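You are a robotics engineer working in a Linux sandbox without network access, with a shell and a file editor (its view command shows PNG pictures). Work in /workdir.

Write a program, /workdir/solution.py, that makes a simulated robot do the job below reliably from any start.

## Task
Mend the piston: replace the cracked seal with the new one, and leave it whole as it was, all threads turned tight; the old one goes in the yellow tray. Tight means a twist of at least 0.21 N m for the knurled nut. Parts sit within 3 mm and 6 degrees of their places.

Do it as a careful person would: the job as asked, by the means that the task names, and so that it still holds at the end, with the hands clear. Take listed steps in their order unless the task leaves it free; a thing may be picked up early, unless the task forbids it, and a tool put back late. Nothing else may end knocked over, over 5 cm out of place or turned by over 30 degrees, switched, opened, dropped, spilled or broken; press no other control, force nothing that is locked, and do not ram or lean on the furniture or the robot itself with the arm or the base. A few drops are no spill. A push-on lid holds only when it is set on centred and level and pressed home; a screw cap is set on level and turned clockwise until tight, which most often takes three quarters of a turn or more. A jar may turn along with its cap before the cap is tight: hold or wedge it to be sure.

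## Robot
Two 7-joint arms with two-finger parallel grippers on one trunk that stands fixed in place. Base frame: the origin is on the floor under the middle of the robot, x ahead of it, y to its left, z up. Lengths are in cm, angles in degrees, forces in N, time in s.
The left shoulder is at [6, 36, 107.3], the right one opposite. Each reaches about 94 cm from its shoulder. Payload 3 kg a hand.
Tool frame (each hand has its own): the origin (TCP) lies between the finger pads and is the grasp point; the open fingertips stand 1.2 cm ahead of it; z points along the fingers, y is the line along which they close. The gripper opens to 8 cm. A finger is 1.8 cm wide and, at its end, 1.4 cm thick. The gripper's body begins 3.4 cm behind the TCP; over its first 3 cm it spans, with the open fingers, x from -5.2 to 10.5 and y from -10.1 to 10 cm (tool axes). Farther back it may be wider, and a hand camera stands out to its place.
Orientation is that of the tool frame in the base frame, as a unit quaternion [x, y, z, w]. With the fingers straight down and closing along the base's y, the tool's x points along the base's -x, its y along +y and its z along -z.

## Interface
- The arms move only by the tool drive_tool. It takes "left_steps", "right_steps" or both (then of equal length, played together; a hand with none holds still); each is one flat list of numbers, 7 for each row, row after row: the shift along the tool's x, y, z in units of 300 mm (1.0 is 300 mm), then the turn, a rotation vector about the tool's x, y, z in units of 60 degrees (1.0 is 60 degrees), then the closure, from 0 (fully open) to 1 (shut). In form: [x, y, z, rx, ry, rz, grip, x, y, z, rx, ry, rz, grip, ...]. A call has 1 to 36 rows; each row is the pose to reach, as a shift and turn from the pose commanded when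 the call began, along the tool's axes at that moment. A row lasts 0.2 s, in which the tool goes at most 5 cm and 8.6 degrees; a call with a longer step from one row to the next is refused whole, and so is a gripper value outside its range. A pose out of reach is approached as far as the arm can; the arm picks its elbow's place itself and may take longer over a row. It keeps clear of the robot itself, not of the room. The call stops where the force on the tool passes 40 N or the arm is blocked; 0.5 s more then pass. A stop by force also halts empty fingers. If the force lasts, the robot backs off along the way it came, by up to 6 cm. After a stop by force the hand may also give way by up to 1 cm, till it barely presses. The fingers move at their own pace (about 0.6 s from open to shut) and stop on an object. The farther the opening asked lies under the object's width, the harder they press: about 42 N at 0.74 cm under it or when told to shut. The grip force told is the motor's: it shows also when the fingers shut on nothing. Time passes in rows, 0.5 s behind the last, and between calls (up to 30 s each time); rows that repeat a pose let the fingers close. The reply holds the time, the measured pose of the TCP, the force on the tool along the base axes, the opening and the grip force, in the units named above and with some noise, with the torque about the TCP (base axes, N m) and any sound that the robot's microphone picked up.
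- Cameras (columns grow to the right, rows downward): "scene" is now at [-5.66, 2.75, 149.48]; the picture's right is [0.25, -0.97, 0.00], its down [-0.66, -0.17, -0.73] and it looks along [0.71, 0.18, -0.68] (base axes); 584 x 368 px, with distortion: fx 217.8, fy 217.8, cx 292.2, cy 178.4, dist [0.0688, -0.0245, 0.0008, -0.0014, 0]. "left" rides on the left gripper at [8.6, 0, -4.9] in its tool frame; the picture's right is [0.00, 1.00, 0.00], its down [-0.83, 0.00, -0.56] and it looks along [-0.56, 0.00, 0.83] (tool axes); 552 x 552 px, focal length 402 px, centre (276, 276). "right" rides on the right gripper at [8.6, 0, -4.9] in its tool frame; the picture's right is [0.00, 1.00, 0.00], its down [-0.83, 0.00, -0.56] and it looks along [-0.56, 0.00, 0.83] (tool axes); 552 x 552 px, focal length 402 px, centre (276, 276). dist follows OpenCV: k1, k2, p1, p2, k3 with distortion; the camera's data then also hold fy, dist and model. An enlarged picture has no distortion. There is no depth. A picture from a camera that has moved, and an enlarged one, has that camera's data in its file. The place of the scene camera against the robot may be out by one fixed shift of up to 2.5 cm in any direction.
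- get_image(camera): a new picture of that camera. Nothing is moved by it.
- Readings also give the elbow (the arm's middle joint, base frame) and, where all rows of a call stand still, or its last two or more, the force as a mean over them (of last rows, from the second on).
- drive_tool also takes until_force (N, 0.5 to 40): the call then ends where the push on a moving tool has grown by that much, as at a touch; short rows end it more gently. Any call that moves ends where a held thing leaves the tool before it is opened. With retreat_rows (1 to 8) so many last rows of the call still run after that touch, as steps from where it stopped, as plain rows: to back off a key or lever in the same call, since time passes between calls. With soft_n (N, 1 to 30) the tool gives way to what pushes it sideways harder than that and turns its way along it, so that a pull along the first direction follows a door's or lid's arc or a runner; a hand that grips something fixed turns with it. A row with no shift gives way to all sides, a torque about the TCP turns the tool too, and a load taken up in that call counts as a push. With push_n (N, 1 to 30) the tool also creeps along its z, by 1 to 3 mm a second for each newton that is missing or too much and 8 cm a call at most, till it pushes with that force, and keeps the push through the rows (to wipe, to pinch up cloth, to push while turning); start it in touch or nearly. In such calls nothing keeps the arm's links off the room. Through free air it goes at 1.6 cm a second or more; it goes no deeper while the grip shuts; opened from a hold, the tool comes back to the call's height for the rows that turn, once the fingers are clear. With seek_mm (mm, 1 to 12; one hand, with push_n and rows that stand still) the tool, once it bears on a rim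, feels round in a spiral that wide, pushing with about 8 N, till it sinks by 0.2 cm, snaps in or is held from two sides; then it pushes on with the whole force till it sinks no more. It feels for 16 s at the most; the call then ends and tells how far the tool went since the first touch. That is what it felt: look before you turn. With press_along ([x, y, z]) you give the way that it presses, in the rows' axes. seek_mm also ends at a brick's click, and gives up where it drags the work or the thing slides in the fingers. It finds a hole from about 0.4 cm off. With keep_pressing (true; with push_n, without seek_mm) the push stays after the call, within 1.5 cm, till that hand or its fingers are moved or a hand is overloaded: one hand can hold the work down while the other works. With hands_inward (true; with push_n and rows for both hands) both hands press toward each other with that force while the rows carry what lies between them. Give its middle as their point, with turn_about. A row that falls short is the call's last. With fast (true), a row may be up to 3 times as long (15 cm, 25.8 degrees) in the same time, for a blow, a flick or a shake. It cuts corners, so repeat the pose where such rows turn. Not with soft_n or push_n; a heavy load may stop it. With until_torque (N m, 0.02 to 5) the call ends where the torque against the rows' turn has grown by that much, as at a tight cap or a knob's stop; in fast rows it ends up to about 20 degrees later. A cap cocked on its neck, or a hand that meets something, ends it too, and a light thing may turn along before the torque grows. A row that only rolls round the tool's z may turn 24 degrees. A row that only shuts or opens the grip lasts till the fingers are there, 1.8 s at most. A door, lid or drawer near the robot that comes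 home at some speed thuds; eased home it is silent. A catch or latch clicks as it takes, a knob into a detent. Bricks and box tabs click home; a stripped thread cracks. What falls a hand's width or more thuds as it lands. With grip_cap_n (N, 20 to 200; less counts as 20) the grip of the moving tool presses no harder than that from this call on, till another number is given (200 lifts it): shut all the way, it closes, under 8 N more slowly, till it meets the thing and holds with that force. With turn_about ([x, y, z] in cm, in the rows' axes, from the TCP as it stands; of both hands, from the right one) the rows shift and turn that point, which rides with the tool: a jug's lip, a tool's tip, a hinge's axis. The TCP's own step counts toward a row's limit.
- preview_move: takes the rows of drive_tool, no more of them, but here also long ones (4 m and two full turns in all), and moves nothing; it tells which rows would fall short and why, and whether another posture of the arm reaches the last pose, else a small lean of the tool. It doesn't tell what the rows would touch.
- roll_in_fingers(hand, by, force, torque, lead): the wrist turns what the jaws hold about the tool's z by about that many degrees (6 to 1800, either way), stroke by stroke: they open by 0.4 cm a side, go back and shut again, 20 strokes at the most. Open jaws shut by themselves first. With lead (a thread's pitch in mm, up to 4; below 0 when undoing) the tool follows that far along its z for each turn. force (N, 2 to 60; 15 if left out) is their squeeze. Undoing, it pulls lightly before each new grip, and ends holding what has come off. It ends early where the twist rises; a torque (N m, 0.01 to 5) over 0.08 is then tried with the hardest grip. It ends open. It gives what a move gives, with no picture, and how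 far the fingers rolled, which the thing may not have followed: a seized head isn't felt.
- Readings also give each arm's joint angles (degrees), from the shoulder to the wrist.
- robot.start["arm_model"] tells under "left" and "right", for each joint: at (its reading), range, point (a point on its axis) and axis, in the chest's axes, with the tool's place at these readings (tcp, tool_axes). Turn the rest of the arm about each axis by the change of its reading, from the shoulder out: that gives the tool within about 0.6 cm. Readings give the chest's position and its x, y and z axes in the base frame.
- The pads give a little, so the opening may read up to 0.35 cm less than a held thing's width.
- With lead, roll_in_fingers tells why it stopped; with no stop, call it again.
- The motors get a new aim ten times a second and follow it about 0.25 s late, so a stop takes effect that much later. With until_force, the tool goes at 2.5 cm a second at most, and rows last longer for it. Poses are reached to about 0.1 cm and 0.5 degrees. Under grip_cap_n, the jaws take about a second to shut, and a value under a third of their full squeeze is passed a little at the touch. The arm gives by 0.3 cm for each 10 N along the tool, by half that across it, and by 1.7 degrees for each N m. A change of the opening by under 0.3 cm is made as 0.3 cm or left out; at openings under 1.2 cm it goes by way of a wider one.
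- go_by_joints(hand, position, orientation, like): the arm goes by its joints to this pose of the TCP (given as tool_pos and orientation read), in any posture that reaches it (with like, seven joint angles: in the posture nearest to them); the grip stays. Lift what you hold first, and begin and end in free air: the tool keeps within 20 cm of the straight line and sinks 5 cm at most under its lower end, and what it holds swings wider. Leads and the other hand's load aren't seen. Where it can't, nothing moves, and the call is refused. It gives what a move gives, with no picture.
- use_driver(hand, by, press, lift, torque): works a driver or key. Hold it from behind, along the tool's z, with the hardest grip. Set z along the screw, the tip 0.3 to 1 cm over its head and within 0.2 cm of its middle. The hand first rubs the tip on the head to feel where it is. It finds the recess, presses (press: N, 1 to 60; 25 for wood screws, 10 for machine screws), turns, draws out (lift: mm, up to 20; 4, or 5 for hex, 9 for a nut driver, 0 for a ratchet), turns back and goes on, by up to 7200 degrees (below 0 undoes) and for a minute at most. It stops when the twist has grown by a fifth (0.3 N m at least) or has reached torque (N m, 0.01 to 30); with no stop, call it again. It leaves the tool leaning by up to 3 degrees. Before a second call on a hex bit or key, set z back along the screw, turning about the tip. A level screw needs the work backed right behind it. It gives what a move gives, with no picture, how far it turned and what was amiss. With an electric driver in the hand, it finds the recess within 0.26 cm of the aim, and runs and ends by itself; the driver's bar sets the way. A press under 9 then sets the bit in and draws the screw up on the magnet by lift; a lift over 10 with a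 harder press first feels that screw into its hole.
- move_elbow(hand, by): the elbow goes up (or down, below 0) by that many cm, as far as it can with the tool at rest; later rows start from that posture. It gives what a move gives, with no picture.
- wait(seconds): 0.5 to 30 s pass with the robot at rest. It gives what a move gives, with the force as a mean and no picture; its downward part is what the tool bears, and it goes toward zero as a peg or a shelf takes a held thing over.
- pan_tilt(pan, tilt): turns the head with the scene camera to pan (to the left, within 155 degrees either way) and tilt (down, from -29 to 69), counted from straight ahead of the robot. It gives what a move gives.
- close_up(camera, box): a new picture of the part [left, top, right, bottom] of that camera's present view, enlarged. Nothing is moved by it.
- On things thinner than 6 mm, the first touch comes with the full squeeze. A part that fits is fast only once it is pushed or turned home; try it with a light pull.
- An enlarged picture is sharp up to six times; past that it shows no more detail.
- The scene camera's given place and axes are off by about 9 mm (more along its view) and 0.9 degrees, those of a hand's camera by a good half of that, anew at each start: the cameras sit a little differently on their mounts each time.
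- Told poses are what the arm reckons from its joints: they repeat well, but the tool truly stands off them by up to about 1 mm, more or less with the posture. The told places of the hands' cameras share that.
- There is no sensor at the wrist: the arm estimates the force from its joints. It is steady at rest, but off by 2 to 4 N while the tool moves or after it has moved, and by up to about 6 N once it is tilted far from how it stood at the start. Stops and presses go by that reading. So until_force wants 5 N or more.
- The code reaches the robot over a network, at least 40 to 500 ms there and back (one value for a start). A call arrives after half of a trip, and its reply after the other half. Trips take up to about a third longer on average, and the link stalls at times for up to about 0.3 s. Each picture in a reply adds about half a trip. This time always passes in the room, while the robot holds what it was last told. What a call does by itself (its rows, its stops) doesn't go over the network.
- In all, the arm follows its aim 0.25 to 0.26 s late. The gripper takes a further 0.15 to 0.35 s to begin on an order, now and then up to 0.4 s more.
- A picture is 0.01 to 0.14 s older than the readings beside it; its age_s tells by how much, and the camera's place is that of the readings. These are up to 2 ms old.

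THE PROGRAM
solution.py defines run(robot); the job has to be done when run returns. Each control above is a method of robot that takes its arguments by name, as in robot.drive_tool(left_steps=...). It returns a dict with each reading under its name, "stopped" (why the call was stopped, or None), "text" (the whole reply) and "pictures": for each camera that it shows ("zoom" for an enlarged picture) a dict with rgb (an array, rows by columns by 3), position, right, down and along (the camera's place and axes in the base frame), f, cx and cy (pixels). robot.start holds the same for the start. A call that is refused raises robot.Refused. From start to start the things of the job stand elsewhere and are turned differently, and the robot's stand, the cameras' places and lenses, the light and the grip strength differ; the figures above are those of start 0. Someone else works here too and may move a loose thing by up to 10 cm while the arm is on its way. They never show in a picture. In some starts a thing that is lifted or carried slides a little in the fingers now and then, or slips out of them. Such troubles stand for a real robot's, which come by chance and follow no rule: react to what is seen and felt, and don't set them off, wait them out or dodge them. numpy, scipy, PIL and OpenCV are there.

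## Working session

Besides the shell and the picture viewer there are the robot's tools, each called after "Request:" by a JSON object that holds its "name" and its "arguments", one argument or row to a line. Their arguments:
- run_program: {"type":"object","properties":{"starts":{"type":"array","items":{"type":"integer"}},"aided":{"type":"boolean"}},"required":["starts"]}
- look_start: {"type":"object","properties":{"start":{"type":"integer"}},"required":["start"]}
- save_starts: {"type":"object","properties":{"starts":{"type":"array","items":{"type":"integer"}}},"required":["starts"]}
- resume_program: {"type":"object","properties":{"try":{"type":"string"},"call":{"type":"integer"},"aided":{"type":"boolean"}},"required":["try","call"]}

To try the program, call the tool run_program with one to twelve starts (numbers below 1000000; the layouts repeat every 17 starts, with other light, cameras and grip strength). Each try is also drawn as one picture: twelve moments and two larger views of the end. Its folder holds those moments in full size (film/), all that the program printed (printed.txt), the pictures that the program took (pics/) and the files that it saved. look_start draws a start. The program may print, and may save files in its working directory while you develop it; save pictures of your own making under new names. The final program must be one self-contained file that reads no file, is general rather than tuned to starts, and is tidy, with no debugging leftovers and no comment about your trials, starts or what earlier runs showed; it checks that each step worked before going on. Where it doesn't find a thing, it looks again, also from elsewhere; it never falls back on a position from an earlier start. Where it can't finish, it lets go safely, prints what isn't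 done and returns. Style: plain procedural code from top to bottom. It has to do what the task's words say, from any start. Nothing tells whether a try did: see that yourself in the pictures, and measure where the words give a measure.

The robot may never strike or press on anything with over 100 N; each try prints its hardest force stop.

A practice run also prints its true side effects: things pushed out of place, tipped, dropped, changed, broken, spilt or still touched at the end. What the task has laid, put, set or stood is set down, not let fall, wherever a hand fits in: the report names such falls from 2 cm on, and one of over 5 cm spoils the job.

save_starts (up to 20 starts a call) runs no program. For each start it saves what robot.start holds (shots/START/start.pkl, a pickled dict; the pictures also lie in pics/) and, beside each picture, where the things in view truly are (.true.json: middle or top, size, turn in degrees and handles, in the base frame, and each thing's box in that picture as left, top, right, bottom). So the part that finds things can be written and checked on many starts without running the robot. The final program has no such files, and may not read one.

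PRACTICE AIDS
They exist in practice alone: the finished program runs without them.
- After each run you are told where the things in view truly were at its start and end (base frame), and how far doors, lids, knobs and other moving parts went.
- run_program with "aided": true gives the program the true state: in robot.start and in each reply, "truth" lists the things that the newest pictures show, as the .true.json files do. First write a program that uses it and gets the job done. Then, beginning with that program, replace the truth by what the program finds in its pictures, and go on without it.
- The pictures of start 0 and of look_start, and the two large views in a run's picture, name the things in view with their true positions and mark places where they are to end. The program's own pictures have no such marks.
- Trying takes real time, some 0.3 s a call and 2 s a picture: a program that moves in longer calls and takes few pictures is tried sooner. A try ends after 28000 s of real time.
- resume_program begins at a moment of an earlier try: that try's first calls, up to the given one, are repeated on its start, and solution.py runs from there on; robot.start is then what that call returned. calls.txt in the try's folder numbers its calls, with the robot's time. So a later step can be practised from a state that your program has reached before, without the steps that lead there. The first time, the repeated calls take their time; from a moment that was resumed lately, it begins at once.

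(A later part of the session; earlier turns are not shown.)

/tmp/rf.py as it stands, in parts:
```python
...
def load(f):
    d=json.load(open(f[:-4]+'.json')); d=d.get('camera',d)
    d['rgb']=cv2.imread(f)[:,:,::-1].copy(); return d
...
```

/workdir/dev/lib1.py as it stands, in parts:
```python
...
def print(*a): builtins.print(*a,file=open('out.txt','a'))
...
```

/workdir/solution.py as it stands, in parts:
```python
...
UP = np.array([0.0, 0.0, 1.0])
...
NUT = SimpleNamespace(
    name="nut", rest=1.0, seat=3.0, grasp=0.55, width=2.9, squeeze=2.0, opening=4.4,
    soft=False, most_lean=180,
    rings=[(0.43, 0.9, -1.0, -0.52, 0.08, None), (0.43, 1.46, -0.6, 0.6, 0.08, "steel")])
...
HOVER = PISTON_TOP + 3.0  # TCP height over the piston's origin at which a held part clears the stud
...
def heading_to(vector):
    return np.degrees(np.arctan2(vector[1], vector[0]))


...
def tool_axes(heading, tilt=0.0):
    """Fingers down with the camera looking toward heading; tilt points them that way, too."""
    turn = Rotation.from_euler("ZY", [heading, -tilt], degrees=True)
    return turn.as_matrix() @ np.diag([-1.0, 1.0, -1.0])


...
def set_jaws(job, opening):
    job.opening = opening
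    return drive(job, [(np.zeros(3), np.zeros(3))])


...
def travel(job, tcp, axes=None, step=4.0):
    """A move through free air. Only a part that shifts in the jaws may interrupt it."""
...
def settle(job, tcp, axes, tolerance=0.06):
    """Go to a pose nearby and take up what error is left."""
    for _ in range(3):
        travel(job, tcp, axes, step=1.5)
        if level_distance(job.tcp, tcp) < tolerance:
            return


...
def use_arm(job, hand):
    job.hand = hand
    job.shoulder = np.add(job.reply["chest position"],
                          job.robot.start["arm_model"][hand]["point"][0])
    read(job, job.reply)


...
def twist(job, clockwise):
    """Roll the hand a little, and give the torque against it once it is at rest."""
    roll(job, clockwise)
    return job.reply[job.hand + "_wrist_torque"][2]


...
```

Request:
{"name": "run_program", "arguments": {
  "starts": [179,180,181,182,183,184,188,189,190,191,193,194],
  "aided": false
}}

```text
start 179: the program ran to its end; ended at 548 s after 369 calls; force stops 0; side effects: none; picture: runs/039_start179/film.png
truly, at the start (base frame, cm): new seal middle [64.9, 20.9, 74.5], turned 20.0 degrees; brass crown disc middle [71.8, 27.2, 83.1], turned -45.0 degrees; knurled nut middle [71.8, 27.2, 84.4], turned -45.0 degrees; cracked seal middle [71.8, 27.2, 82.1], turned -45.0 degrees; tray top [77.5, 11.1, 74.4], turned -69.0 degrees; walnut tamper grip middle [49.5, 41.0, 75.8], turned -45.0 degrees; brass pommel middle [46.5, 35.2, 74.9], turned -45.0 degrees; blue levelling collar middle [55.7, 45.8, 74.5], turned -45.0 degrees; tamping disc middle [61.7, 52.2, 77.7], turned -45.0 degrees; red towel middle [34.0, 66.9, 76.2], its own corners [[30.4, 62.5, 74.3], [42.3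, 60.3, 75.3], [42.1, 65.5, 74.3], [24.3, 73.6, 74.3]], 22% lying open; yellow tray middle [77.5, 11.1, 75.1], turned -69.0 degrees
truly, at the end (base frame, cm): new seal middle [71.7, 27.2, 82.1], turned 22.0 degrees; brass crown disc middle [71.8, 27.2, 83.1], turned -91.0 degrees; knurled nut middle [71.8, 27.2, 84.4], turned -126.0 degrees; cracked seal middle [77.6, 11.0, 74.9], turned -55.0 degrees; tray top [77.5, 11.1, 74.4], turned -69.0 degrees; door middle [44.0, -51.1, 99.9], turned to 0.0 degrees (shut 0.0, open 100.0); walnut tamper grip middle [49.5, 41.0, 75.8], turned -45.0 degrees; brass pommel middle [46.5, 35.2, 74.9], turned -45.0 degrees; blue levelling collar middle [55.7, 45.8, 74.5], turned -45.0 degrees; tamping disc middle [61.7, 52.2, 77.7], turned -45.0 degrees; leaflet middle [90.7, 36.9, 87.3], turned -53.0 degrees; yellow tray middle [77.5, 11.1, 75.1], turned -69.0 degrees
truly, parts that move: door turns from 0 (shut) to 100 (open) degrees: 0 at the start, 0 to 0 on the way, 0 at the end
Done: the piston has its new seal and is tight; the old seal is in the tray.

start 180: the program ran to its end; ended at 590 s after 395 calls; force stops 0; side effects: none; picture: runs/039_start180/film.png
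truly, at the start (base frame, cm): new seal middle [59.0, -19.4, 74.5], turned 169.0 degrees; brass crown disc middle [70.0, -21.5, 83.1], turned -90.0 degrees; knurled nut middle [70.0, -21.5, 84.4], turned -90.0 degrees; cracked seal middle [70.0, -21.5, 82.1], turned -90.0 degrees; tray top [72.5, -32.3, 74.4], turned -87.0 degrees; brass pommel middle [57.8, 2.0, 74.9], turned -90.0 degrees; walnut tamper grip middle [64.0, 4.0, 75.8], turned -90.0 degrees; blue levelling collar middle [71.8, 3.0, 74.5], turned -90.0 degrees; tamping disc middle [80.5, 3.3, 77.7], turned -90.0 degrees
truly, at the end (base frame, cm): new seal middle [70.0, -21.5, 82.1], turned 168.0 degrees; brass crown disc middle [70.0, -21.5, 83.1], turned -88.0 degrees; knurled nut middle [70.0, -21.5, 84.4], turned -116.0 degrees; cracked seal middle [72.5, -32.2, 74.9], turned -91.0 degrees; tray top [72.5, -32.3, 74.4], turned -87.0 degrees; yellow tray middle [72.5, -32.3, 75.1], turned -87.0 degrees; brass pommel middle [57.8, 2.0, 74.9], turned -90.0 degrees; walnut tamper grip middle [64.0, 4.0, 75.8], turned -90.0 degrees; blue levelling collar middle [71.8, 3.0, 74.5], turned -90.0 degrees; leaflet middle [98.2, -18.8, 87.3], turned -89.0 degrees; tamping disc middle [80.5, 3.3, 77.7], turned -90.0 degrees
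Done: the piston has its new seal and is tight; the old seal is in the tray.

start 181: the program ran to its end; ended at 594 s after 397 calls; force stops 0; side effects: none; picture: runs/039_start181/film.png
truly, at the start (base frame, cm): new seal middle [68.7, -5.0, 74.5], turned -156.0 degrees; brass crown disc middle [70.0, -21.5, 83.1], turned -90.0 degrees; knurled nut middle [70.0, -21.5, 84.4], turned -90.0 degrees; cracked seal middle [70.0, -21.5, 82.1], turned -90.0 degrees; tray top [60.7, -33.4, 74.4], turned -84.0 degrees; walnut tamper grip middle [64.0, 4.0, 75.8], turned -90.0 degrees; brass pommel middle [57.8, 2.0, 74.9], turned -90.0 degrees; blue levelling collar middle [71.8, 3.0, 74.5], turned -90.0 degrees; tamping disc middle [80.5, 3.3, 77.7], turned -90.0 degrees; red towel middle [71.3, 33.3, 76.2], its own corners [[65.7, 32.7, 74.3], [72.6, 22.7, 75.3], [76.1, 26.5, 74.3], [69.2, 44.8, 74.3]], 22% lying open; yellow tray middle [60.7, -33.4, 75.1], turned -84.0 degrees
truly, at the end (base frame, cm): new seal middle [70.1, -21.5, 82.1], turned -157.0 degrees; brass crown disc middle [70.0, -21.5, 83.1], turned -166.0 degrees; knurled nut middle [70.0, -21.5, 84.4], turned -110.0 degrees; cracked seal middle [60.7, -33.5, 74.9], turned -90.0 degrees; tray top [60.5, -33.3, 74.4], turned -84.0 degrees; yellow tray middle [60.5, -33.3, 75.1], turned -84.0 degrees; leaflet middle [90.4, -25.9, 87.3], turned -108.0 degrees; brass pommel middle [57.8, 2.0, 74.9], turned -90.0 degrees; walnut tamper grip middle [64.0, 4.0, 75.8], turned -90.0 degrees; blue levelling collar middle [71.8, 3.0, 74.5], turned -90.0 degrees; tamping disc middle [80.5, 3.3, 77.7], turned -90.0 degrees
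Done: the piston has its new seal and is tight; the old seal is in the tray.

start 182: the program ran to its end; ended at 491 s after 331 calls; force stops 0; side effects: none; picture: runs/039_start182/film.png
truly, at the start (base frame, cm): new seal middle [64.0, 20.6, 74.5], turned -50.0 degrees; brass crown disc middle [68.2, 30.8, 83.1], turned -45.0 degrees; knurled nut middle [68.2, 30.8, 84.4], turned -45.0 degrees; cracked seal middle [68.2, 30.8, 82.1], turned -45.0 degrees; tray top [81.0, 16.0, 74.4], turned -45.0 degrees; walnut tamper grip middle [46.0, 44.5, 75.8], turned -45.0 degrees; brass pommel middle [43.0, 38.7, 74.9], turned -45.0 degrees; blue levelling collar middle [52.2, 49.4, 74.5], turned -45.0 degrees; door middle [40.4, -47.5, 99.9], turned to 0.0 degrees (shut 0.0, open 100.0); tamping disc middle [58.1, 55.7, 77.7], turned -45.0 degrees
truly, at the end (base frame, cm): new seal middle [68.3, 30.7, 82.1], turned -49.0 degrees; brass crown disc middle [68.3, 30.7, 83.1], turned -105.0 degrees; knurled nut middle [68.2, 30.8, 84.4], turned -97.0 degrees; cracked seal middle [81.1, 15.8, 74.9], turned -65.0 degrees; tray top [81.0, 16.0, 74.4], turned -45.0 degrees; door middle [40.4, -47.5, 99.9], turned to 0.0 degrees (shut 0.0, open 100.0); walnut tamper grip middle [46.0, 44.5, 75.8], turned -45.0 degrees; brass pommel middle [43.0, 38.7, 74.9], turned -45.0 degrees; blue levelling collar middle [52.2, 49.4, 74.5], turned -45.0 degrees; tamping disc middle [58.1, 55.7, 77.7], turned -45.0 degrees; yellow tray middle [81.0, 16.0, 75.1], turned -45.0 degrees; leaflet middle [85.9, 52.2, 87.3], turned -41.0 degrees
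truly, parts that move: door turns from 0 (shut) to 100 (open) degrees: 0 at the start, 0 to 0 on the way, 0 at the end
Done: the piston has its new seal and is tight; the old seal is in the tray.

start 183: the program ran to its end; ended at 552 s after 363 calls; force stops 0; side effects: none; picture: runs/039_start183/film.png
truly, at the start (base frame, cm): new seal middle [77.1, 33.1, 74.5], turned 149.0 degrees; brass crown disc middle [75.3, 23.7, 83.1], turned -45.0 degrees; knurled nut middle [75.3, 23.7, 84.4], turned -45.0 degrees; cracked seal middle [75.3, 23.7, 82.1], turned -45.0 degrees; tray top [78.1, 9.1, 74.4], turned -44.0 degrees; walnut tamper grip middle [53.0, 37.5, 75.8], turned -45.0 degrees; brass pommel middle [50.1, 31.7, 74.9], turned -45.0 degrees; blue levelling collar middle [59.3, 42.3, 74.5], turned -45.0 degrees; red towel middle [37.5, 63.4, 76.2], its own corners [[34.0, 59.0, 74.3], [45.9, 56.8, 75.3], [45.7, 61.9, 74.3], [27.9, 70.1, 74.3]], 22% lying open; tamping disc middle [65.2, 48.6, 77.7], turned -45.0 degrees
truly, at the end (base frame, cm): new seal middle [75.3, 23.7, 82.1], turned 149.0 degrees; brass crown disc middle [75.4, 23.6, 83.1], turned -68.0 degrees; knurled nut middle [75.3, 23.7, 84.4], turned -74.0 degrees; cracked seal middle [78.5, 8.8, 74.9], turned -68.0 degrees; tray top [78.2, 9.0, 74.4], turned -44.0 degrees; walnut tamper grip middle [53.0, 37.5, 75.8], turned -45.0 degrees; brass pommel middle [50.1, 31.7, 74.9], turned -45.0 degrees; door middle [47.5, -54.6, 99.9], turned to 0.0 degrees (shut 0.0, open 100.0); blue levelling collar middle [59.3, 42.3, 74.5], turned -45.0 degrees; yellow tray middle [78.2, 9.0, 75.1], turned -44.0 degrees; tamping disc middle [65.2, 48.6, 77.7], turned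 -45.0 degrees; leaflet middle [93.7, 37.1, 87.3], turned -45.0 degrees
truly, parts that move: door turns from 0 (shut) to 100 (open) degrees: 0 at the start, 0 to 0 on the way, 0 at the end
Done: the piston has its new seal and is tight; the old seal is in the tray.

start 184: the program ran to its end; ended at 623 s after 350 calls; force stops 0; side effects: none; picture: runs/039_start184/film.png
truly, at the start (base frame, cm): new seal middle [66.2, 22.6, 74.5], turned 161.0 degrees; brass crown disc middle [75.3, 23.7, 83.1], turned -45.0 degrees; knurled nut middle [75.3, 23.7, 84.4], turned -45.0 degrees; cracked seal middle [75.3, 23.7, 82.1], turned -45.0 degrees; tray top [84.1, 14.2, 74.4], turned 31.0 degrees; walnut tamper grip middle [53.0, 37.5, 75.8], turned -45.0 degrees; brass pommel middle [50.1, 31.7, 74.9], turned -45.0 degrees; blue levelling collar middle [59.3, 42.3, 74.5], turned -45.0 degrees; tamping disc middle [65.2, 48.6, 77.7], turned -45.0 degrees; red towel middle [37.5, 63.4, 76.2], its own corners [[34.0, 59.0, 74.3], [45.9, 56.8, 75.3], [45.7, 61.9, 74.3], [27.9, 70.1, 74.3]], 22% lying open; yellow tray middle [84.1, 14.2, 75.1], turned 31.0 degrees
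truly, at the end (base frame, cm): new seal middle [75.4, 23.7, 82.1], turned 154.0 degrees; brass crown disc middle [75.4, 23.6, 83.1], turned -132.0 degrees; knurled nut middle [75.3, 23.7, 84.4], turned -59.0 degrees; cracked seal middle [85.5, 11.8, 74.9], turned -45.0 degrees; tray top [84.1, 13.9, 74.4], turned 30.0 degrees; walnut tamper grip middle [53.0, 37.5, 75.8], turned -45.0 degrees; brass pommel middle [50.1, 31.7, 74.9], turned -45.0 degrees; door middle [47.5, -54.6, 99.9], turned to 0.0 degrees (shut 0.0, open 100.0); blue levelling collar middle [59.3, 42.3, 74.5], turned -45.0 degrees; tamping disc middle [65.2, 48.6, 77.7], turned -45.0 degrees; yellow tray middle [84.1, 13.9, 75.1], turned 30.0 degrees; leaflet middle [96.7, 37.9, 87.3], turned -32.0 degrees
truly, parts that move: door turns from 0 (shut) to 100 (open) degrees: 0 at the start, 0 to 0 on the way, 0 at the end
Done: the piston has its new seal and is tight; the old seal is in the tray.

start 188: the program ran to its end; ended at 635 s after 416 calls; force stops 0; side effects: none; picture: runs/039_start188/film.png
truly, at the start (base frame, cm): new seal middle [69.1, -13.8, 74.5], turned 26.0 degrees; brass crown disc middle [70.0, -26.5, 83.1], turned -90.0 degrees; knurled nut middle [70.0, -26.5, 84.4], turned -90.0 degrees; cracked seal middle [70.0, -26.5, 82.1], turned -90.0 degrees; tray top [76.0, -36.9, 74.4], turned -77.0 degrees; brass pommel middle [57.8, -3.0, 74.9], turned -90.0 degrees; walnut tamper grip middle [64.0, -1.0, 75.8], turned -90.0 degrees; blue levelling collar middle [71.8, -2.0, 74.5], turned -90.0 degrees; yellow tray middle [76.0, -36.9, 75.1], turned -77.0 degrees
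truly, at the end (base frame, cm): new seal middle [70.0, -26.5, 82.1], turned 26.0 degrees; brass crown disc middle [70.0, -26.5, 83.1], turned -123.0 degrees; knurled nut middle [70.0, -26.5, 84.4], turned -151.0 degrees; cracked seal middle [75.9, -36.9, 74.9], turned -93.0 degrees; tray top [76.0, -36.9, 74.4], turned -77.0 degrees; yellow tray middle [76.0, -36.9, 75.1], turned -77.0 degrees; brass pommel middle [57.8, -3.0, 74.9], turned -90.0 degrees; walnut tamper grip middle [64.0, -1.0, 75.8], turned -90.0 degrees; blue levelling collar middle [71.8, -2.0, 74.5], turned -90.0 degrees; leaflet middle [96.1, -32.2, 87.3], turned -86.0 degrees; tamping disc middle [80.5, -1.7, 77.7], turned -90.0 degrees
Done: the piston has its new seal and is tight; the old seal is in the tray.

start 189: the program ran to its end; ended at 602 s after 358 calls; force stops 0; side effects: none; picture: runs/039_start189/film.png
truly, at the start (base frame, cm): new seal middle [66.5, 16.2, 74.5], turned -137.0 degrees; brass crown disc middle [75.3, 23.7, 83.1], turned -45.0 degrees; knurled nut middle [75.3, 23.7, 84.4], turned -45.0 degrees; cracked seal middle [75.3, 23.7, 82.1], turned -45.0 degrees; tray top [67.4, 35.0, 74.4], turned 124.0 degrees; walnut tamper grip middle [53.0, 37.5, 75.8], turned -45.0 degrees; brass pommel middle [50.1, 31.7, 74.9], turned -45.0 degrees; blue levelling collar middle [59.3, 42.3, 74.5], turned -45.0 degrees; yellow tray middle [67.4, 35.0, 75.1], turned 124.0 degrees; tamping disc middle [65.2, 48.6, 77.7], turned -45.0 degrees
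truly, at the end (base frame, cm): new seal middle [75.4, 23.6, 82.1], turned -136.0 degrees; brass crown disc middle [75.4, 23.7, 83.1], turned -50.0 degrees; knurled nut middle [75.3, 23.7, 84.4], turned -52.0 degrees; cracked seal middle [67.6, 34.9, 74.9], turned -45.0 degrees; tray top [67.5, 35.1, 74.4], turned 124.0 degrees; yellow tray middle [67.5, 35.1, 75.1], turned 124.0 degrees; walnut tamper grip middle [53.0, 37.5, 75.8], turned -45.0 degrees; brass pommel middle [50.1, 31.7, 74.9], turned -45.0 degrees; door middle [47.5, -54.6, 99.9], turned to 0.0 degrees (shut 0.0, open 100.0); blue levelling collar middle [59.3, 42.3, 74.5], turned -45.0 degrees; tamping disc middle [65.2, 48.6, 77.7], turned -45.0 degrees; leaflet middle [96.1, 40.2, 87.3], turned -39.0 degrees
truly, parts that move: door turns from 0 (shut) to 100 (open) degrees: 0 at the start, 0 to 0 on the way, 0 at the end
Done: the piston has its new seal and is tight; the old seal is in the tray.

start 190: the program ran to its end; ended at 588 s after 381 calls; force stops 0; side effects: none; picture: runs/039_start190/film.png
truly, at the start (base frame, cm): new seal middle [63.5, -15.9, 74.5], turned 161.0 degrees; brass crown disc middle [70.0, -21.5, 83.1], turned -90.0 degrees; knurled nut middle [70.0, -21.5, 84.4], turned -90.0 degrees; cracked seal middle [70.0, -21.5, 82.1], turned -90.0 degrees; tray top [61.7, -30.4, 74.4], turned -118.0 degrees; walnut tamper grip middle [64.0, 4.0, 75.8], turned -90.0 degrees; brass pommel middle [57.8, 2.0, 74.9], turned -90.0 degrees; blue levelling collar middle [71.8, 3.0, 74.5], turned -90.0 degrees; tamping disc middle [80.5, 3.3, 77.7], turned -90.0 degrees; yellow tray middle [61.7, -30.4, 75.1], turned -118.0 degrees
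truly, at the end (base frame, cm): new seal middle [70.0, -21.5, 82.1], turned 161.0 degrees; brass crown disc middle [70.0, -21.5, 83.1], turned -180.0 degrees; knurled nut middle [70.0, -21.5, 84.4], turned -99.0 degrees; cracked seal middle [62.1, -30.2, 74.9], turned -78.0 degrees; tray top [61.8, -30.5, 74.4], turned -119.0 degrees; yellow tray middle [61.8, -30.5, 75.1], turned -119.0 degrees; brass pommel middle [57.8, 2.0, 74.9], turned -90.0 degrees; walnut tamper grip middle [64.0, 4.0, 75.8], turned -90.0 degrees; blue levelling collar middle [71.8, 3.0, 74.5], turned -90.0 degrees; leaflet middle [95.9, -24.7, 87.3], turned -110.0 degrees; tamping disc middle [80.5, 3.3, 77.7], turned -90.0 degrees
Done: the piston has its new seal and is tight; the old seal is in the tray.

start 191: the program ran to its end; ended at 650 s after 346 calls; force stops 0; side effects: none; picture: runs/039_start191/film.png
truly, at the start (base frame, cm): new seal middle [81.5, 16.9, 74.5], turned -119.0 degrees; brass crown disc middle [71.8, 27.2, 83.1], turned -45.0 degrees; knurled nut middle [71.8, 27.2, 84.4], turned -45.0 degrees; cracked seal middle [71.8, 27.2, 82.1], turned -45.0 degrees; tray top [66.3, 36.9, 74.4], turned 101.0 degrees; walnut tamper grip middle [49.5, 41.0, 75.8], turned -45.0 degrees; brass pommel middle [46.5, 35.2, 74.9], turned -45.0 degrees; blue levelling collar middle [55.7, 45.8, 74.5], turned -45.0 degrees; tamping disc middle [61.7, 52.2, 77.7], turned -45.0 degrees; yellow tray middle [66.3, 36.9, 75.1], turned 101.0 degrees; red towel middle [34.0, 66.9, 76.2], its own corners [[30.4, 62.5, 74.3], [42.3, 60.3, 75.3], [42.1, 65.5, 74.3], [24.3, 73.6, 74.3]], 22% lying open
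truly, at the end (base frame, cm): new seal middle [71.8, 27.2, 82.1], turned -119.0 degrees; brass crown disc middle [71.8, 27.3, 83.1], turned -58.0 degrees; knurled nut middle [71.8, 27.2, 84.4], turned -54.0 degrees; cracked seal middle [66.4, 36.8, 74.9], turned -45.0 degrees; tray top [66.3, 36.9, 74.4], turned 101.0 degrees; door middle [44.0, -51.1, 99.9], turned to 0.0 degrees (shut 0.0, open 100.0); yellow tray middle [66.3, 36.9, 75.1], turned 101.0 degrees; walnut tamper grip middle [49.5, 41.0, 75.8], turned -45.0 degrees; brass pommel middle [46.5, 35.2, 74.9], turned -45.0 degrees; blue levelling collar middle [55.7, 45.8, 74.5], turned -45.0 degrees; tamping disc middle [61.7, 52.2, 77.7], turned -45.0 degrees; leaflet middle [90.8, 45.4, 87.3], turned -45.0 degrees
truly, parts that move: door turns from 0 (shut) to 100 (open) degrees: 0 at the start, 0 to 0 on the way, 0 at the end
Done: the piston has its new seal and is tight; the old seal is in the tray.

start 193: the program ran to its end; ended at 472 s after 327 calls; force stops 0; side effects: none; picture: runs/039_start193/film.png
truly, at the start (base frame, cm): new seal middle [67.4, 13.9, 74.5], turned -179.0 degrees; brass crown disc middle [75.3, 23.7, 83.1], turned -45.0 degrees; knurled nut middle [75.3, 23.7, 84.4], turned -45.0 degrees; cracked seal middle [75.3, 23.7, 82.1], turned -45.0 degrees; tray top [83.2, 8.7, 74.4], turned -42.0 degrees; walnut tamper grip middle [53.0, 37.5, 75.8], turned -45.0 degrees; brass pommel middle [50.1, 31.7, 74.9], turned -45.0 degrees; blue levelling collar middle [59.3, 42.3, 74.5], turned -45.0 degrees; tamping disc middle [65.2, 48.6, 77.7], turned -45.0 degrees
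truly, at the end (base frame, cm): new seal middle [75.3, 23.7, 82.1], turned -179.0 degrees; brass crown disc middle [75.3, 23.7, 83.1], turned -47.0 degrees; knurled nut middle [75.3, 23.7, 84.4], turned -116.0 degrees; cracked seal middle [83.6, 8.6, 74.9], turned -44.0 degrees; tray top [83.2, 8.7, 74.4], turned -42.0 degrees; walnut tamper grip middle [53.0, 37.5, 75.8], turned -45.0 degrees; brass pommel middle [50.1, 31.7, 74.9], turned -45.0 degrees; door middle [47.5, -54.6, 99.9], turned to 0.0 degrees (shut 0.0, open 100.0); blue levelling collar middle [59.3, 42.3, 74.5], turned -45.0 degrees; leaflet middle [92.4, 33.4, 87.3], turned -31.0 degrees; tamping disc middle [65.2, 48.6, 77.7], turned -45.0 degrees; yellow tray middle [83.2, 8.7, 75.1], turned -42.0 degrees
truly, parts that move: door turns from 0 (shut) to 100 (open) degrees: 0 at the start, 0 to 0 on the way, 0 at the end
Done: the piston has its new seal and is tight; the old seal is in the tray.

start 194: the program ran to its end; ended at 593 s after 341 calls; force stops 0; side effects: none; picture: runs/039_start194/film.png
truly, at the start (base frame, cm): new seal middle [61.4, 27.1, 74.5], turned -4.0 degrees; brass crown disc middle [71.8, 27.2, 83.1], turned -45.0 degrees; knurled nut middle [71.8, 27.2, 84.4], turned -45.0 degrees; cracked seal middle [71.8, 27.2, 82.1], turned -45.0 degrees; tray top [81.5, 20.4, 74.4], turned -54.0 degrees; walnut tamper grip middle [49.5, 41.0, 75.8], turned -45.0 degrees; blue levelling collar middle [55.7, 45.8, 74.5], turned -45.0 degrees; brass pommel middle [46.5, 35.2, 74.9], turned -45.0 degrees; tamping disc middle [61.7, 52.2, 77.7], turned -45.0 degrees; red towel middle [34.0, 66.9, 76.2], its own corners [[30.5, 62.5, 74.3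], [42.3, 60.3, 75.3], [42.1, 65.5, 74.3], [24.3, 73.6, 74.3]], 22% lying open
truly, at the end (base frame, cm): new seal middle [71.8, 27.2, 82.1], turned -3.0 degrees; brass crown disc middle [71.8, 27.3, 83.1], turned -56.0 degrees; knurled nut middle [71.8, 27.2, 84.4], turned -62.0 degrees; cracked seal middle [81.6, 20.2, 74.9], turned -45.0 degrees; tray top [81.5, 20.4, 74.4], turned -54.0 degrees; door middle [44.0, -51.1, 99.9], turned to 0.0 degrees (shut 0.0, open 100.0); walnut tamper grip middle [49.5, 41.0, 75.8], turned -45.0 degrees; brass pommel middle [46.5, 35.2, 74.9], turned -45.0 degrees; blue levelling collar middle [55.7, 45.8, 74.5], turned -45.0 degrees; tamping disc middle [61.7, 52.2, 77.7], turned -45.0 degrees; yellow tray middle [81.5, 20.4, 75.1], turned -54.0 degrees; leaflet middle [91.5, 47.0, 87.3], turned -36.0 degrees
truly, parts that move: door turns from 0 (shut) to 100 (open) degrees: 0 at the start, 0 to 0 on the way, 0 at the end
Done: the piston has its new seal and is tight; the old seal is in the tray.
```

```bash
cd /workdir && cat > /tmp/meas.py <<'EOF'


def run(robot):
    job = SimpleNamespace(robot=robot, reply=robot.start, opening=5.6, heading=0.0, piston=None,
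                          mount=np.zeros(6), held=None)
    def nut(reply):
        return [t for t in reply.get("truth") or [] if t["name"] == "knurled nut"]
    for camera in ("left", "right"):
        seen = nut(robot.get_image(camera=camera))
        if seen:
            break
    place, left_at = np.array(seen[0]["centre"]), seen[0]["yaw"]
    job.reply = robot.wait(seconds=0.5)
    use_arm(job, "left" if place[1] > 0 else "right")
    job.piston = place - 2.8 * UP
    job.heading = heading_to(job.piston - job.shoulder)
    def turned_back():
        return (nut(job.reply)[0]["yaw"] - left_at + 180) % 360 - 180
    axes, tcp = tool_axes(job.heading - 40), job.piston + (NUT.seat + NUT.grasp - 0.08) * UP
    job.opening = NUT.opening
    travel(job, job.piston + HOVER * UP, axes)
    settle(job, tcp, axes, tolerance=0.1)
    idle = np.mean([twist(job, -3) for _ in range(5)])
    set_jaws(job, NUT.squeeze)
    undo = []
    while turned_back() < 50 and len(undo) < 60:
        undo.append((twist(job, -2 if turned_back() < 15 else -8) - idle, turned_back()))
    set_jaws(job, NUT.opening)
    settle(job, tcp, tool_axes(job.heading + 60), tolerance=0.1)
    idle = np.mean([twist(job, 3) for _ in range(5)])
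    set_jaws(job, NUT.squeeze)
    do = np.array([(twist(job, 2) - idle, turned_back()) for _ in range(40)])
    set_jaws(job, NUT.opening)
    np.savez("meas.npz", undo=np.array(undo), do=do)
EOF
cat dev/final_039.py /tmp/meas.py > solution.py; for s in 179 180 181 182 183 184 188 189 190 191 193 194; do echo -n "$s: $(tail -1 runs/039_start$s/calls.txt | cut -d' ' -f1) "; awk '{c=$4; k=(c=="get_image")?"G":(c=="close_up")?"z":(c=="wait")?"W":""; printf "%s", k} END{print ""}' runs/039_start$s/calls.txt; done
```

```text
179: 369 GzzGzzzzzzzzzzGGGGGGGzGzzGzzGGzzzzzzWWGGGGGGzzzzzzzzzzzzzzzzzzzzzz
180: 395 GzGzzzzzzzzzzGGGGGGGzGzzzGzzGGzzzzzzWWGGGGGGzzzzzzzWWGGGGGGzzzzzzzzzzzzzzzzzz
181: 397 GzGzzzzzzzzzzGGGGGGGzGzzGzzGGzzzzzzWWGGGGGGzzWWGGGGGGzzzzzzzzzzzzzzzzzzzzzzz
182: 331 GzzGzzzzzzzzzzGGGGGGGzGzzGzzGGzzzzzzzzzzzzzzzzzzzzzzzzz
183: 363 GzzzzGzzzzzzzzzzGGGGGGGzGzzGzzWWGGGGGGzGGzzzzzzzzzzzzzzzzzzzzzzzzzzzz
184: 350 GzGzzzzzzzzzzGGGGGGGzGzzGzzGGzzGGGGGGzzzzzzzzzzzzzzzzzzzzzzzzzz
188: 416 GzzzGzzzzzzzzzzGGGGGGGzGzzGzzWWGGGGGGzGGzzzzzzzzzzGGGGGGzzGzzzzzzzzzzzzzzzzzzz
189: 358 GzzGzzzzzzzzzzGGGGGGGzGzzzWWzGzGGGGGGzGGzzzzzzzzzzzzzzzzzzzzzzzzzzz
190: 381 GzGzzzzzzzzzzGGGGGGGzGzzGzzWWGGGGGGzGGzzzzzzzzzzzzzzzzzzzzzzzzzzz
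191: 346 GzGzzzzzzzzzzGGGGGGGzGzzGzzGGzzzzzzGGGGGGzzzzzzzzzzzzzzzzzzzzz
193: 327 GzzGzzzzzzzzzzGGGGGGGzGzzGzzGGzzzzzzzzzzzzzzzzzzzzzzzzzz
194: 341 GzzzGzzzzzzzzzzGGGGGGGzGzzGzzGGzzzzzzzzzzzzzzzzzzzzzzzzzzz
```

Request:
{"name": "resume_program", "arguments": {
  "try": "039_start190",
  "call": 381,
  "aided": true
}}

```text
start 190: the program ran to its end; ended at 664 s after 83 calls; force stops 0; side effects: none; picture: runs/040_start190/film.png
truly, at the start (base frame, cm): new seal middle [63.5, -15.9, 74.5], turned 161.0 degrees; brass crown disc middle [70.0, -21.5, 83.1], turned -90.0 degrees; knurled nut middle [70.0, -21.5, 84.4], turned -90.0 degrees; cracked seal middle [70.0, -21.5, 82.1], turned -90.0 degrees; tray top [61.7, -30.4, 74.4], turned -118.0 degrees; walnut tamper grip middle [64.0, 4.0, 75.8], turned -90.0 degrees; brass pommel middle [57.8, 2.0, 74.9], turned -90.0 degrees; blue levelling collar middle [71.8, 3.0, 74.5], turned -90.0 degrees; tamping disc middle [80.5, 3.3, 77.7], turned -90.0 degrees; yellow tray middle [61.7, -30.4, 75.1], turned -118.0 degrees
truly, at the end (base frame, cm): new seal middle [70.0, -21.5, 82.1], turned 161.0 degrees; brass crown disc middle [70.0, -21.5, 83.1], turned -180.0 degrees; knurled nut middle [70.0, -21.5, 84.4], turned -94.0 degrees; cracked seal middle [62.1, -30.2, 74.9], turned -78.0 degrees; tray top [61.8, -30.5, 74.4], turned -119.0 degrees; yellow tray middle [61.8, -30.5, 75.1], turned -119.0 degrees; leaflet middle [95.9, -24.7, 87.3], turned -110.0 degrees; blue levelling collar middle [71.8, 3.0, 74.5], turned -90.0 degrees; walnut tamper grip middle [64.0, 4.0, 75.8], turned -90.0 degrees; brass pommel middle [57.8, 2.0, 74.9], turned -90.0 degrees; tamping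 disc middle [80.5, 3.3, 77.7], turned -90.0 degrees
```

```bash
cd /workdir && cat > /tmp/m.py <<'EOF'
import sys,glob,numpy as np
for f in sorted(glob.glob('/workdir/runs/*/meas.npz')):
    d=np.load(f); u,do=d['undo'],d['do']
    moving=np.r_[False,np.diff(do[:,1])<-0.5]; t,a=do[moving].T
    stall=do[:,1].min(); k=a<stall+24
    slope,off=np.polyfit(a[k],t[k],1)
    print(f.split('/')[-2],'left at %.2f N m; 0.21 reached %.0f deg earlier; slope %.3f; stall at %+.0f; undo peak %.2f'%(off,(0.21-off)/slope,-slope,stall,-u[:,0].min()))
    if len(sys.argv)>1: print(' '.join('%d:%.2f'%(y,x) for x,y in do))
EOF
python /tmp/m.py v
```

```text
040_start190 left at 0.56 N m; 0.21 reached 18 deg earlier; slope 0.020; stall at +5; undo peak 0.37
53:0.00 51:0.00 49:-0.03 47:-0.01 45:0.01 43:-0.13 41:-0.06 39:-0.05 37:-0.03 35:0.06 33:0.03 31:0.09 29:0.19 26:0.07 24:0.03 22:0.05 20:0.17 19:0.29 17:0.24 15:0.30 13:0.28 11:0.33 9:0.43 7:0.30 6:0.52 6:0.51 6:0.46 5:0.43 5:0.45 5:0.44 5:0.22 5:0.17 5:0.20 5:0.22 5:0.17 5:0.07 5:0.14 5:-0.01 5:-0.06 5:0.19
```

Request:
{"name": "resume_program", "arguments": {
  "try": "039_start179",
  "call": 369,
  "aided": true
}}

```text
start 179: the program ran to its end; ended at 616 s after 80 calls; force stops 0; side effects: none; picture: runs/041_start179/film.png
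truly, at the start (base frame, cm): new seal middle [64.9, 20.9, 74.5], turned 20.0 degrees; brass crown disc middle [71.8, 27.2, 83.1], turned -45.0 degrees; knurled nut middle [71.8, 27.2, 84.4], turned -45.0 degrees; cracked seal middle [71.8, 27.2, 82.1], turned -45.0 degrees; tray top [77.5, 11.1, 74.4], turned -69.0 degrees; walnut tamper grip middle [49.5, 41.0, 75.8], turned -45.0 degrees; brass pommel middle [46.5, 35.2, 74.9], turned -45.0 degrees; blue levelling collar middle [55.7, 45.8, 74.5], turned -45.0 degrees; tamping disc middle [61.7, 52.2, 77.7], turned -45.0 degrees; red towel middle [34.0, 66.9, 76.2], its own corners [[30.4, 62.5, 74.3], [42.3, 60.3, 75.3], [42.1, 65.5, 74.3], [24.3, 73.6, 74.3]], 22% lying open; yellow tray middle [77.5, 11.1, 75.1], turned -69.0 degrees
truly, at the end (base frame, cm): new seal middle [71.7, 27.2, 82.1], turned 22.0 degrees; brass crown disc middle [71.8, 27.2, 83.1], turned -91.0 degrees; knurled nut middle [71.8, 27.2, 84.4], turned -126.0 degrees; cracked seal middle [77.6, 11.0, 74.9], turned -55.0 degrees; tray top [77.5, 11.1, 74.4], turned -69.0 degrees; yellow tray middle [77.5, 11.1, 75.1], turned -69.0 degrees; leaflet middle [90.7, 36.9, 87.3], turned -53.0 degrees; blue levelling collar middle [55.7, 45.8, 74.5], turned -45.0 degrees; walnut tamper grip middle [49.5, 41.0, 75.8], turned -45.0 degrees; door middle [44.0, -51.1, 99.9], turned to 0.0 degrees (shut 0.0, open 100.0); brass pommel middle [46.5, 35.2, 74.9], turned -45.0 degrees; tamping disc middle [61.7, 52.2, 77.7], turned -45.0 degrees
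truly, parts that move: door turns from 0 (shut) to 100 (open) degrees: 0 at the start, 0 to 0 on the way, 0 at the end
```

Request:
{"name": "resume_program", "arguments": {
  "try": "039_start180",
  "call": 395,
  "aided": true
}}

```text
start 180: the program ran to its end; ended at 654 s after 75 calls; force stops 0; side effects: none; picture: runs/042_start180/film.png
truly, at the start (base frame, cm): new seal middle [59.0, -19.4, 74.5], turned 169.0 degrees; brass crown disc middle [70.0, -21.5, 83.1], turned -90.0 degrees; knurled nut middle [70.0, -21.5, 84.4], turned -90.0 degrees; cracked seal middle [70.0, -21.5, 82.1], turned -90.0 degrees; tray top [72.5, -32.3, 74.4], turned -87.0 degrees; brass pommel middle [57.8, 2.0, 74.9], turned -90.0 degrees; walnut tamper grip middle [64.0, 4.0, 75.8], turned -90.0 degrees; blue levelling collar middle [71.8, 3.0, 74.5], turned -90.0 degrees; tamping disc middle [80.5, 3.3, 77.7], turned -90.0 degrees
truly, at the end (base frame, cm): new seal middle [70.0, -21.5, 82.1], turned 168.0 degrees; brass crown disc middle [70.0, -21.5, 83.1], turned -88.0 degrees; knurled nut middle [70.0, -21.5, 84.4], turned -116.0 degrees; cracked seal middle [72.5, -32.2, 74.9], turned -91.0 degrees; tray top [72.5, -32.3, 74.4], turned -87.0 degrees; yellow tray middle [72.5, -32.3, 75.1], turned -87.0 degrees; blue levelling collar middle [71.8, 3.0, 74.5], turned -90.0 degrees; leaflet middle [98.2, -18.8, 87.3], turned -89.0 degrees; walnut tamper grip middle [64.0, 4.0, 75.8], turned -90.0 degrees; brass pommel middle [57.8, 2.0, 74.9], turned -90.0 degrees; tamping disc middle [80.5, 3.3, 77.7], turned -90.0 degrees
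```

Request:
{"name": "resume_program", "arguments": {
  "try": "039_start181",
  "call": 397,
  "aided": true
}}

```text
start 181: the program ran to its end; ended at 663 s after 78 calls; force stops 0; side effects: none; picture: runs/043_start181/film.png
truly, at the start (base frame, cm): new seal middle [68.7, -5.0, 74.5], turned -156.0 degrees; brass crown disc middle [70.0, -21.5, 83.1], turned -90.0 degrees; knurled nut middle [70.0, -21.5, 84.4], turned -90.0 degrees; cracked seal middle [70.0, -21.5, 82.1], turned -90.0 degrees; tray top [60.7, -33.4, 74.4], turned -84.0 degrees; walnut tamper grip middle [64.0, 4.0, 75.8], turned -90.0 degrees; brass pommel middle [57.8, 2.0, 74.9], turned -90.0 degrees; blue levelling collar middle [71.8, 3.0, 74.5], turned -90.0 degrees; tamping disc middle [80.5, 3.3, 77.7], turned -90.0 degrees; red towel middle [71.3, 33.3, 76.2], its own corners [[65.7, 32.7, 74.3], [72.6, 22.7, 75.3], [76.1, 26.5, 74.3], [69.2, 44.8, 74.3]], 22% lying open; yellow tray middle [60.7, -33.4, 75.1], turned -84.0 degrees
truly, at the end (base frame, cm): new seal middle [70.1, -21.5, 82.1], turned -157.0 degrees; brass crown disc middle [70.0, -21.5, 83.1], turned -166.0 degrees; knurled nut middle [70.0, -21.5, 84.4], turned -109.0 degrees; cracked seal middle [60.7, -33.5, 74.9], turned -90.0 degrees; tray top [60.5, -33.3, 74.4], turned -84.0 degrees; yellow tray middle [60.5, -33.3, 75.1], turned -84.0 degrees; leaflet middle [90.4, -25.9, 87.3], turned -108.0 degrees; blue levelling collar middle [71.8, 3.0, 74.5], turned -90.0 degrees; walnut tamper grip middle [64.0, 4.0, 75.8], turned -90.0 degrees; brass pommel middle [57.8, 2.0, 74.9], turned -90.0 degrees; tamping disc middle [80.5, 3.3, 77.7], turned -90.0 degrees
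```

Request:
{"name": "resume_program", "arguments": {
  "try": "039_start182",
  "call": 331,
  "aided": true
}}

```text
start 182: the program ran to its end; ended at 556 s after 76 calls; force stops 0; side effects: none; picture: runs/044_start182/film.png
truly, at the start (base frame, cm): new seal middle [64.0, 20.6, 74.5], turned -50.0 degrees; brass crown disc middle [68.2, 30.8, 83.1], turned -45.0 degrees; knurled nut middle [68.2, 30.8, 84.4], turned -45.0 degrees; cracked seal middle [68.2, 30.8, 82.1], turned -45.0 degrees; tray top [81.0, 16.0, 74.4], turned -45.0 degrees; walnut tamper grip middle [46.0, 44.5, 75.8], turned -45.0 degrees; brass pommel middle [43.0, 38.7, 74.9], turned -45.0 degrees; blue levelling collar middle [52.2, 49.4, 74.5], turned -45.0 degrees; door middle [40.4, -47.5, 99.9], turned to 0.0 degrees (shut 0.0, open 100.0); tamping disc middle [58.1, 55.7, 77.7], turned -45.0 degrees
truly, at the end (base frame, cm): new seal middle [68.3, 30.7, 82.1], turned -49.0 degrees; brass crown disc middle [68.3, 30.7, 83.1], turned -105.0 degrees; knurled nut middle [68.2, 30.8, 84.4], turned -97.0 degrees; cracked seal middle [81.1, 15.8, 74.9], turned -65.0 degrees; tray top [81.0, 16.0, 74.4], turned -45.0 degrees; yellow tray middle [81.0, 16.0, 75.1], turned -45.0 degrees; door middle [40.4, -47.5, 99.9], turned to 0.0 degrees (shut 0.0, open 100.0); blue levelling collar middle [52.2, 49.4, 74.5], turned -45.0 degrees; leaflet middle [85.9, 52.2, 87.3], turned -41.0 degrees; walnut tamper grip middle [46.0, 44.5, 75.8], turned -45.0 degrees; brass pommel middle [43.0, 38.7, 74.9], turned -45.0 degrees; tamping disc middle [58.1, 55.7, 77.7], turned -45.0 degrees
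truly, parts that move: door turns from 0 (shut) to 100 (open) degrees: 0 at the start, 0 to 0 on the way, 0 at the end
```

Request:
{"name": "resume_program", "arguments": {
  "try": "039_start183",
  "call": 363,
  "aided": true
}}

```text
start 183: the program ran to its end; ended at 614 s after 71 calls; force stops 0; side effects: none; picture: runs/045_start183/film.png
truly, at the start (base frame, cm): new seal middle [77.1, 33.1, 74.5], turned 149.0 degrees; brass crown disc middle [75.3, 23.7, 83.1], turned -45.0 degrees; knurled nut middle [75.3, 23.7, 84.4], turned -45.0 degrees; cracked seal middle [75.3, 23.7, 82.1], turned -45.0 degrees; tray top [78.1, 9.1, 74.4], turned -44.0 degrees; walnut tamper grip middle [53.0, 37.5, 75.8], turned -45.0 degrees; brass pommel middle [50.1, 31.7, 74.9], turned -45.0 degrees; blue levelling collar middle [59.3, 42.3, 74.5], turned -45.0 degrees; red towel middle [37.5, 63.4, 76.2], its own corners [[34.0, 59.0, 74.3], [45.9, 56.8, 75.3], [45.7, 61.9, 74.3], [27.9, 70.1, 74.3]], 22% lying open; tamping disc middle [65.2, 48.6, 77.7], turned -45.0 degrees
truly, at the end (base frame, cm): new seal middle [75.3, 23.7, 82.1], turned 149.0 degrees; brass crown disc middle [75.4, 23.6, 83.1], turned -68.0 degrees; knurled nut middle [75.3, 23.7, 84.4], turned -72.0 degrees; cracked seal middle [78.5, 8.8, 74.9], turned -68.0 degrees; tray top [78.2, 9.0, 74.4], turned -44.0 degrees; yellow tray middle [78.2, 9.0, 75.1], turned -44.0 degrees; leaflet middle [93.7, 37.1, 87.3], turned -45.0 degrees; blue levelling collar middle [59.3, 42.3, 74.5], turned -45.0 degrees; walnut tamper grip middle [53.0, 37.5, 75.8], turned -45.0 degrees; brass pommel middle [50.1, 31.7, 74.9], turned -45.0 degrees; tamping disc middle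 [65.2, 48.6, 77.7], turned -45.0 degrees; door middle [47.5, -54.6, 99.9], turned to 0.0 degrees (shut 0.0, open 100.0)
truly, parts that move: door turns from 0 (shut) to 100 (open) degrees: 0 at the start, 0 to 0 on the way, 0 at the end
```

Request:
{"name": "resume_program", "arguments": {
  "try": "039_start184",
  "call": 350,
  "aided": true
}}

```text
start 184: the program ran to its end; ended at 712 s after 79 calls; force stops 0; side effects: none; picture: runs/046_start184/film.png
truly, at the start (base frame, cm): new seal middle [66.2, 22.6, 74.5], turned 161.0 degrees; brass crown disc middle [75.3, 23.7, 83.1], turned -45.0 degrees; knurled nut middle [75.3, 23.7, 84.4], turned -45.0 degrees; cracked seal middle [75.3, 23.7, 82.1], turned -45.0 degrees; tray top [84.1, 14.2, 74.4], turned 31.0 degrees; walnut tamper grip middle [53.0, 37.5, 75.8], turned -45.0 degrees; brass pommel middle [50.1, 31.7, 74.9], turned -45.0 degrees; blue levelling collar middle [59.3, 42.3, 74.5], turned -45.0 degrees; tamping disc middle [65.2, 48.6, 77.7], turned -45.0 degrees; red towel middle [37.5, 63.4, 76.2], its own corners [[34.0, 59.0, 74.3], [45.9, 56.8, 75.3], [45.7, 61.9, 74.3], [27.9, 70.1, 74.3]], 22% lying open; yellow tray middle [84.1, 14.2, 75.1], turned 31.0 degrees
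truly, at the end (base frame, cm): new seal middle [75.4, 23.7, 82.1], turned 154.0 degrees; brass crown disc middle [75.4, 23.6, 83.1], turned -132.0 degrees; knurled nut middle [75.3, 23.7, 84.4], turned -64.0 degrees; cracked seal middle [85.5, 11.8, 74.9], turned -45.0 degrees; tray top [84.1, 13.9, 74.4], turned 30.0 degrees; yellow tray middle [84.1, 13.9, 75.1], turned 30.0 degrees; leaflet middle [96.7, 37.9, 87.3], turned -32.0 degrees; blue levelling collar middle [59.3, 42.3, 74.5], turned -45.0 degrees; walnut tamper grip middle [53.0, 37.5, 75.8], turned -45.0 degrees; brass pommel middle [50.1, 31.7, 74.9], turned -45.0 degrees; tamping disc middle [65.2, 48.6, 77.7], turned -45.0 degrees; door middle [47.5, -54.6, 99.9], turned to 0.0 degrees (shut 0.0, open 100.0)
truly, parts that move: door turns from 0 (shut) to 100 (open) degrees: 0 at the start, 0 to 0 on the way, 0 at the end
```

Request:
{"name": "resume_program", "arguments": {
  "try": "039_start188",
  "call": 416,
  "aided": true
}}

```text
start 188: the program ran to its end; ended at 702 s after 77 calls; force stops 0; side effects: none; picture: runs/047_start188/film.png
truly, at the start (base frame, cm): new seal middle [69.1, -13.8, 74.5], turned 26.0 degrees; brass crown disc middle [70.0, -26.5, 83.1], turned -90.0 degrees; knurled nut middle [70.0, -26.5, 84.4], turned -90.0 degrees; cracked seal middle [70.0, -26.5, 82.1], turned -90.0 degrees; tray top [76.0, -36.9, 74.4], turned -77.0 degrees; brass pommel middle [57.8, -3.0, 74.9], turned -90.0 degrees; walnut tamper grip middle [64.0, -1.0, 75.8], turned -90.0 degrees; blue levelling collar middle [71.8, -2.0, 74.5], turned -90.0 degrees; yellow tray middle [76.0, -36.9, 75.1], turned -77.0 degrees
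truly, at the end (base frame, cm): new seal middle [70.0, -26.5, 82.1], turned 26.0 degrees; brass crown disc middle [70.0, -26.5, 83.1], turned -123.0 degrees; knurled nut middle [70.0, -26.5, 84.4], turned -155.0 degrees; cracked seal middle [75.9, -36.9, 74.9], turned -93.0 degrees; tray top [76.0, -36.9, 74.4], turned -77.0 degrees; yellow tray middle [76.0, -36.9, 75.1], turned -77.0 degrees; leaflet middle [96.1, -32.2, 87.3], turned -86.0 degrees; blue levelling collar middle [71.8, -2.0, 74.5], turned -90.0 degrees; walnut tamper grip middle [64.0, -1.0, 75.8], turned -90.0 degrees; brass pommel middle [57.8, -3.0, 74.9], turned -90.0 degrees; tamping disc middle [80.5, -1.7, 77.7], turned -90.0 degrees
```

Request:
{"name": "resume_program", "arguments": {
  "try": "039_start189",
  "call": 358,
  "aided": true
}}

```text
start 189: the program ran to its end; ended at 692 s after 83 calls; force stops 0; side effects: none; picture: runs/048_start189/film.png
truly, at the start (base frame, cm): new seal middle [66.5, 16.2, 74.5], turned -137.0 degrees; brass crown disc middle [75.3, 23.7, 83.1], turned -45.0 degrees; knurled nut middle [75.3, 23.7, 84.4], turned -45.0 degrees; cracked seal middle [75.3, 23.7, 82.1], turned -45.0 degrees; tray top [67.4, 35.0, 74.4], turned 124.0 degrees; walnut tamper grip middle [53.0, 37.5, 75.8], turned -45.0 degrees; brass pommel middle [50.1, 31.7, 74.9], turned -45.0 degrees; blue levelling collar middle [59.3, 42.3, 74.5], turned -45.0 degrees; yellow tray middle [67.4, 35.0, 75.1], turned 124.0 degrees; tamping disc middle [65.2, 48.6, 77.7], turned -45.0 degrees
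truly, at the end (base frame, cm): new seal middle [75.4, 23.6, 82.1], turned -136.0 degrees; brass crown disc middle [75.4, 23.7, 83.1], turned -50.0 degrees; knurled nut middle [75.3, 23.7, 84.4], turned -51.0 degrees; cracked seal middle [67.6, 34.9, 74.9], turned -45.0 degrees; tray top [67.5, 35.1, 74.4], turned 124.0 degrees; yellow tray middle [67.5, 35.1, 75.1], turned 124.0 degrees; leaflet middle [96.1, 40.2, 87.3], turned -39.0 degrees; blue levelling collar middle [59.3, 42.3, 74.5], turned -45.0 degrees; walnut tamper grip middle [53.0, 37.5, 75.8], turned -45.0 degrees; brass pommel middle [50.1, 31.7, 74.9], turned -45.0 degrees; tamping disc middle [65.2, 48.6, 77.7], turned -45.0 degrees; door middle [47.5, -54.6, 99.9], turned to 0.0 degrees (shut 0.0, open 100.0)
truly, parts that move: door turns from 0 (shut) to 100 (open) degrees: 0 at the start, 0 to 0 on the way, 0 at the end
```

Request:
{"name": "resume_program", "arguments": {
  "try": "039_start191",
  "call": 346,
  "aided": true
}}

```text
start 191: the program ran to its end; ended at 747 s after 81 calls; force stops 0; side effects: none; picture: runs/049_start191/film.png
truly, at the start (base frame, cm): new seal middle [81.5, 16.9, 74.5], turned -119.0 degrees; brass crown disc middle [71.8, 27.2, 83.1], turned -45.0 degrees; knurled nut middle [71.8, 27.2, 84.4], turned -45.0 degrees; cracked seal middle [71.8, 27.2, 82.1], turned -45.0 degrees; tray top [66.3, 36.9, 74.4], turned 101.0 degrees; walnut tamper grip middle [49.5, 41.0, 75.8], turned -45.0 degrees; brass pommel middle [46.5, 35.2, 74.9], turned -45.0 degrees; blue levelling collar middle [55.7, 45.8, 74.5], turned -45.0 degrees; tamping disc middle [61.7, 52.2, 77.7], turned -45.0 degrees; yellow tray middle [66.3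, 36.9, 75.1], turned 101.0 degrees; red towel middle [34.0, 66.9, 76.2], its own corners [[30.4, 62.5, 74.3], [42.3, 60.3, 75.3], [42.1, 65.5, 74.3], [24.3, 73.6, 74.3]], 22% lying open
truly, at the end (base frame, cm): new seal middle [71.8, 27.2, 82.1], turned -120.0 degrees; brass crown disc middle [71.8, 27.3, 83.1], turned -58.0 degrees; knurled nut middle [71.8, 27.2, 84.4], turned -52.0 degrees; cracked seal middle [66.4, 36.8, 74.9], turned -45.0 degrees; tray top [66.3, 36.9, 74.4], turned 101.0 degrees; yellow tray middle [66.3, 36.9, 75.1], turned 101.0 degrees; leaflet middle [90.8, 45.4, 87.3], turned -45.0 degrees; blue levelling collar middle [55.7, 45.8, 74.5], turned -45.0 degrees; walnut tamper grip middle [49.5, 41.0, 75.8], turned -45.0 degrees; door middle [44.0, -51.1, 99.9], turned to 0.0 degrees (shut 0.0, open 100.0); brass pommel middle [46.5, 35.2, 74.9], turned -45.0 degrees; tamping disc middle [61.7, 52.2, 77.7], turned -45.0 degrees
truly, parts that move: door turns from 0 (shut) to 100 (open) degrees: 0 at the start, 0 to 0 on the way, 0 at the end
```

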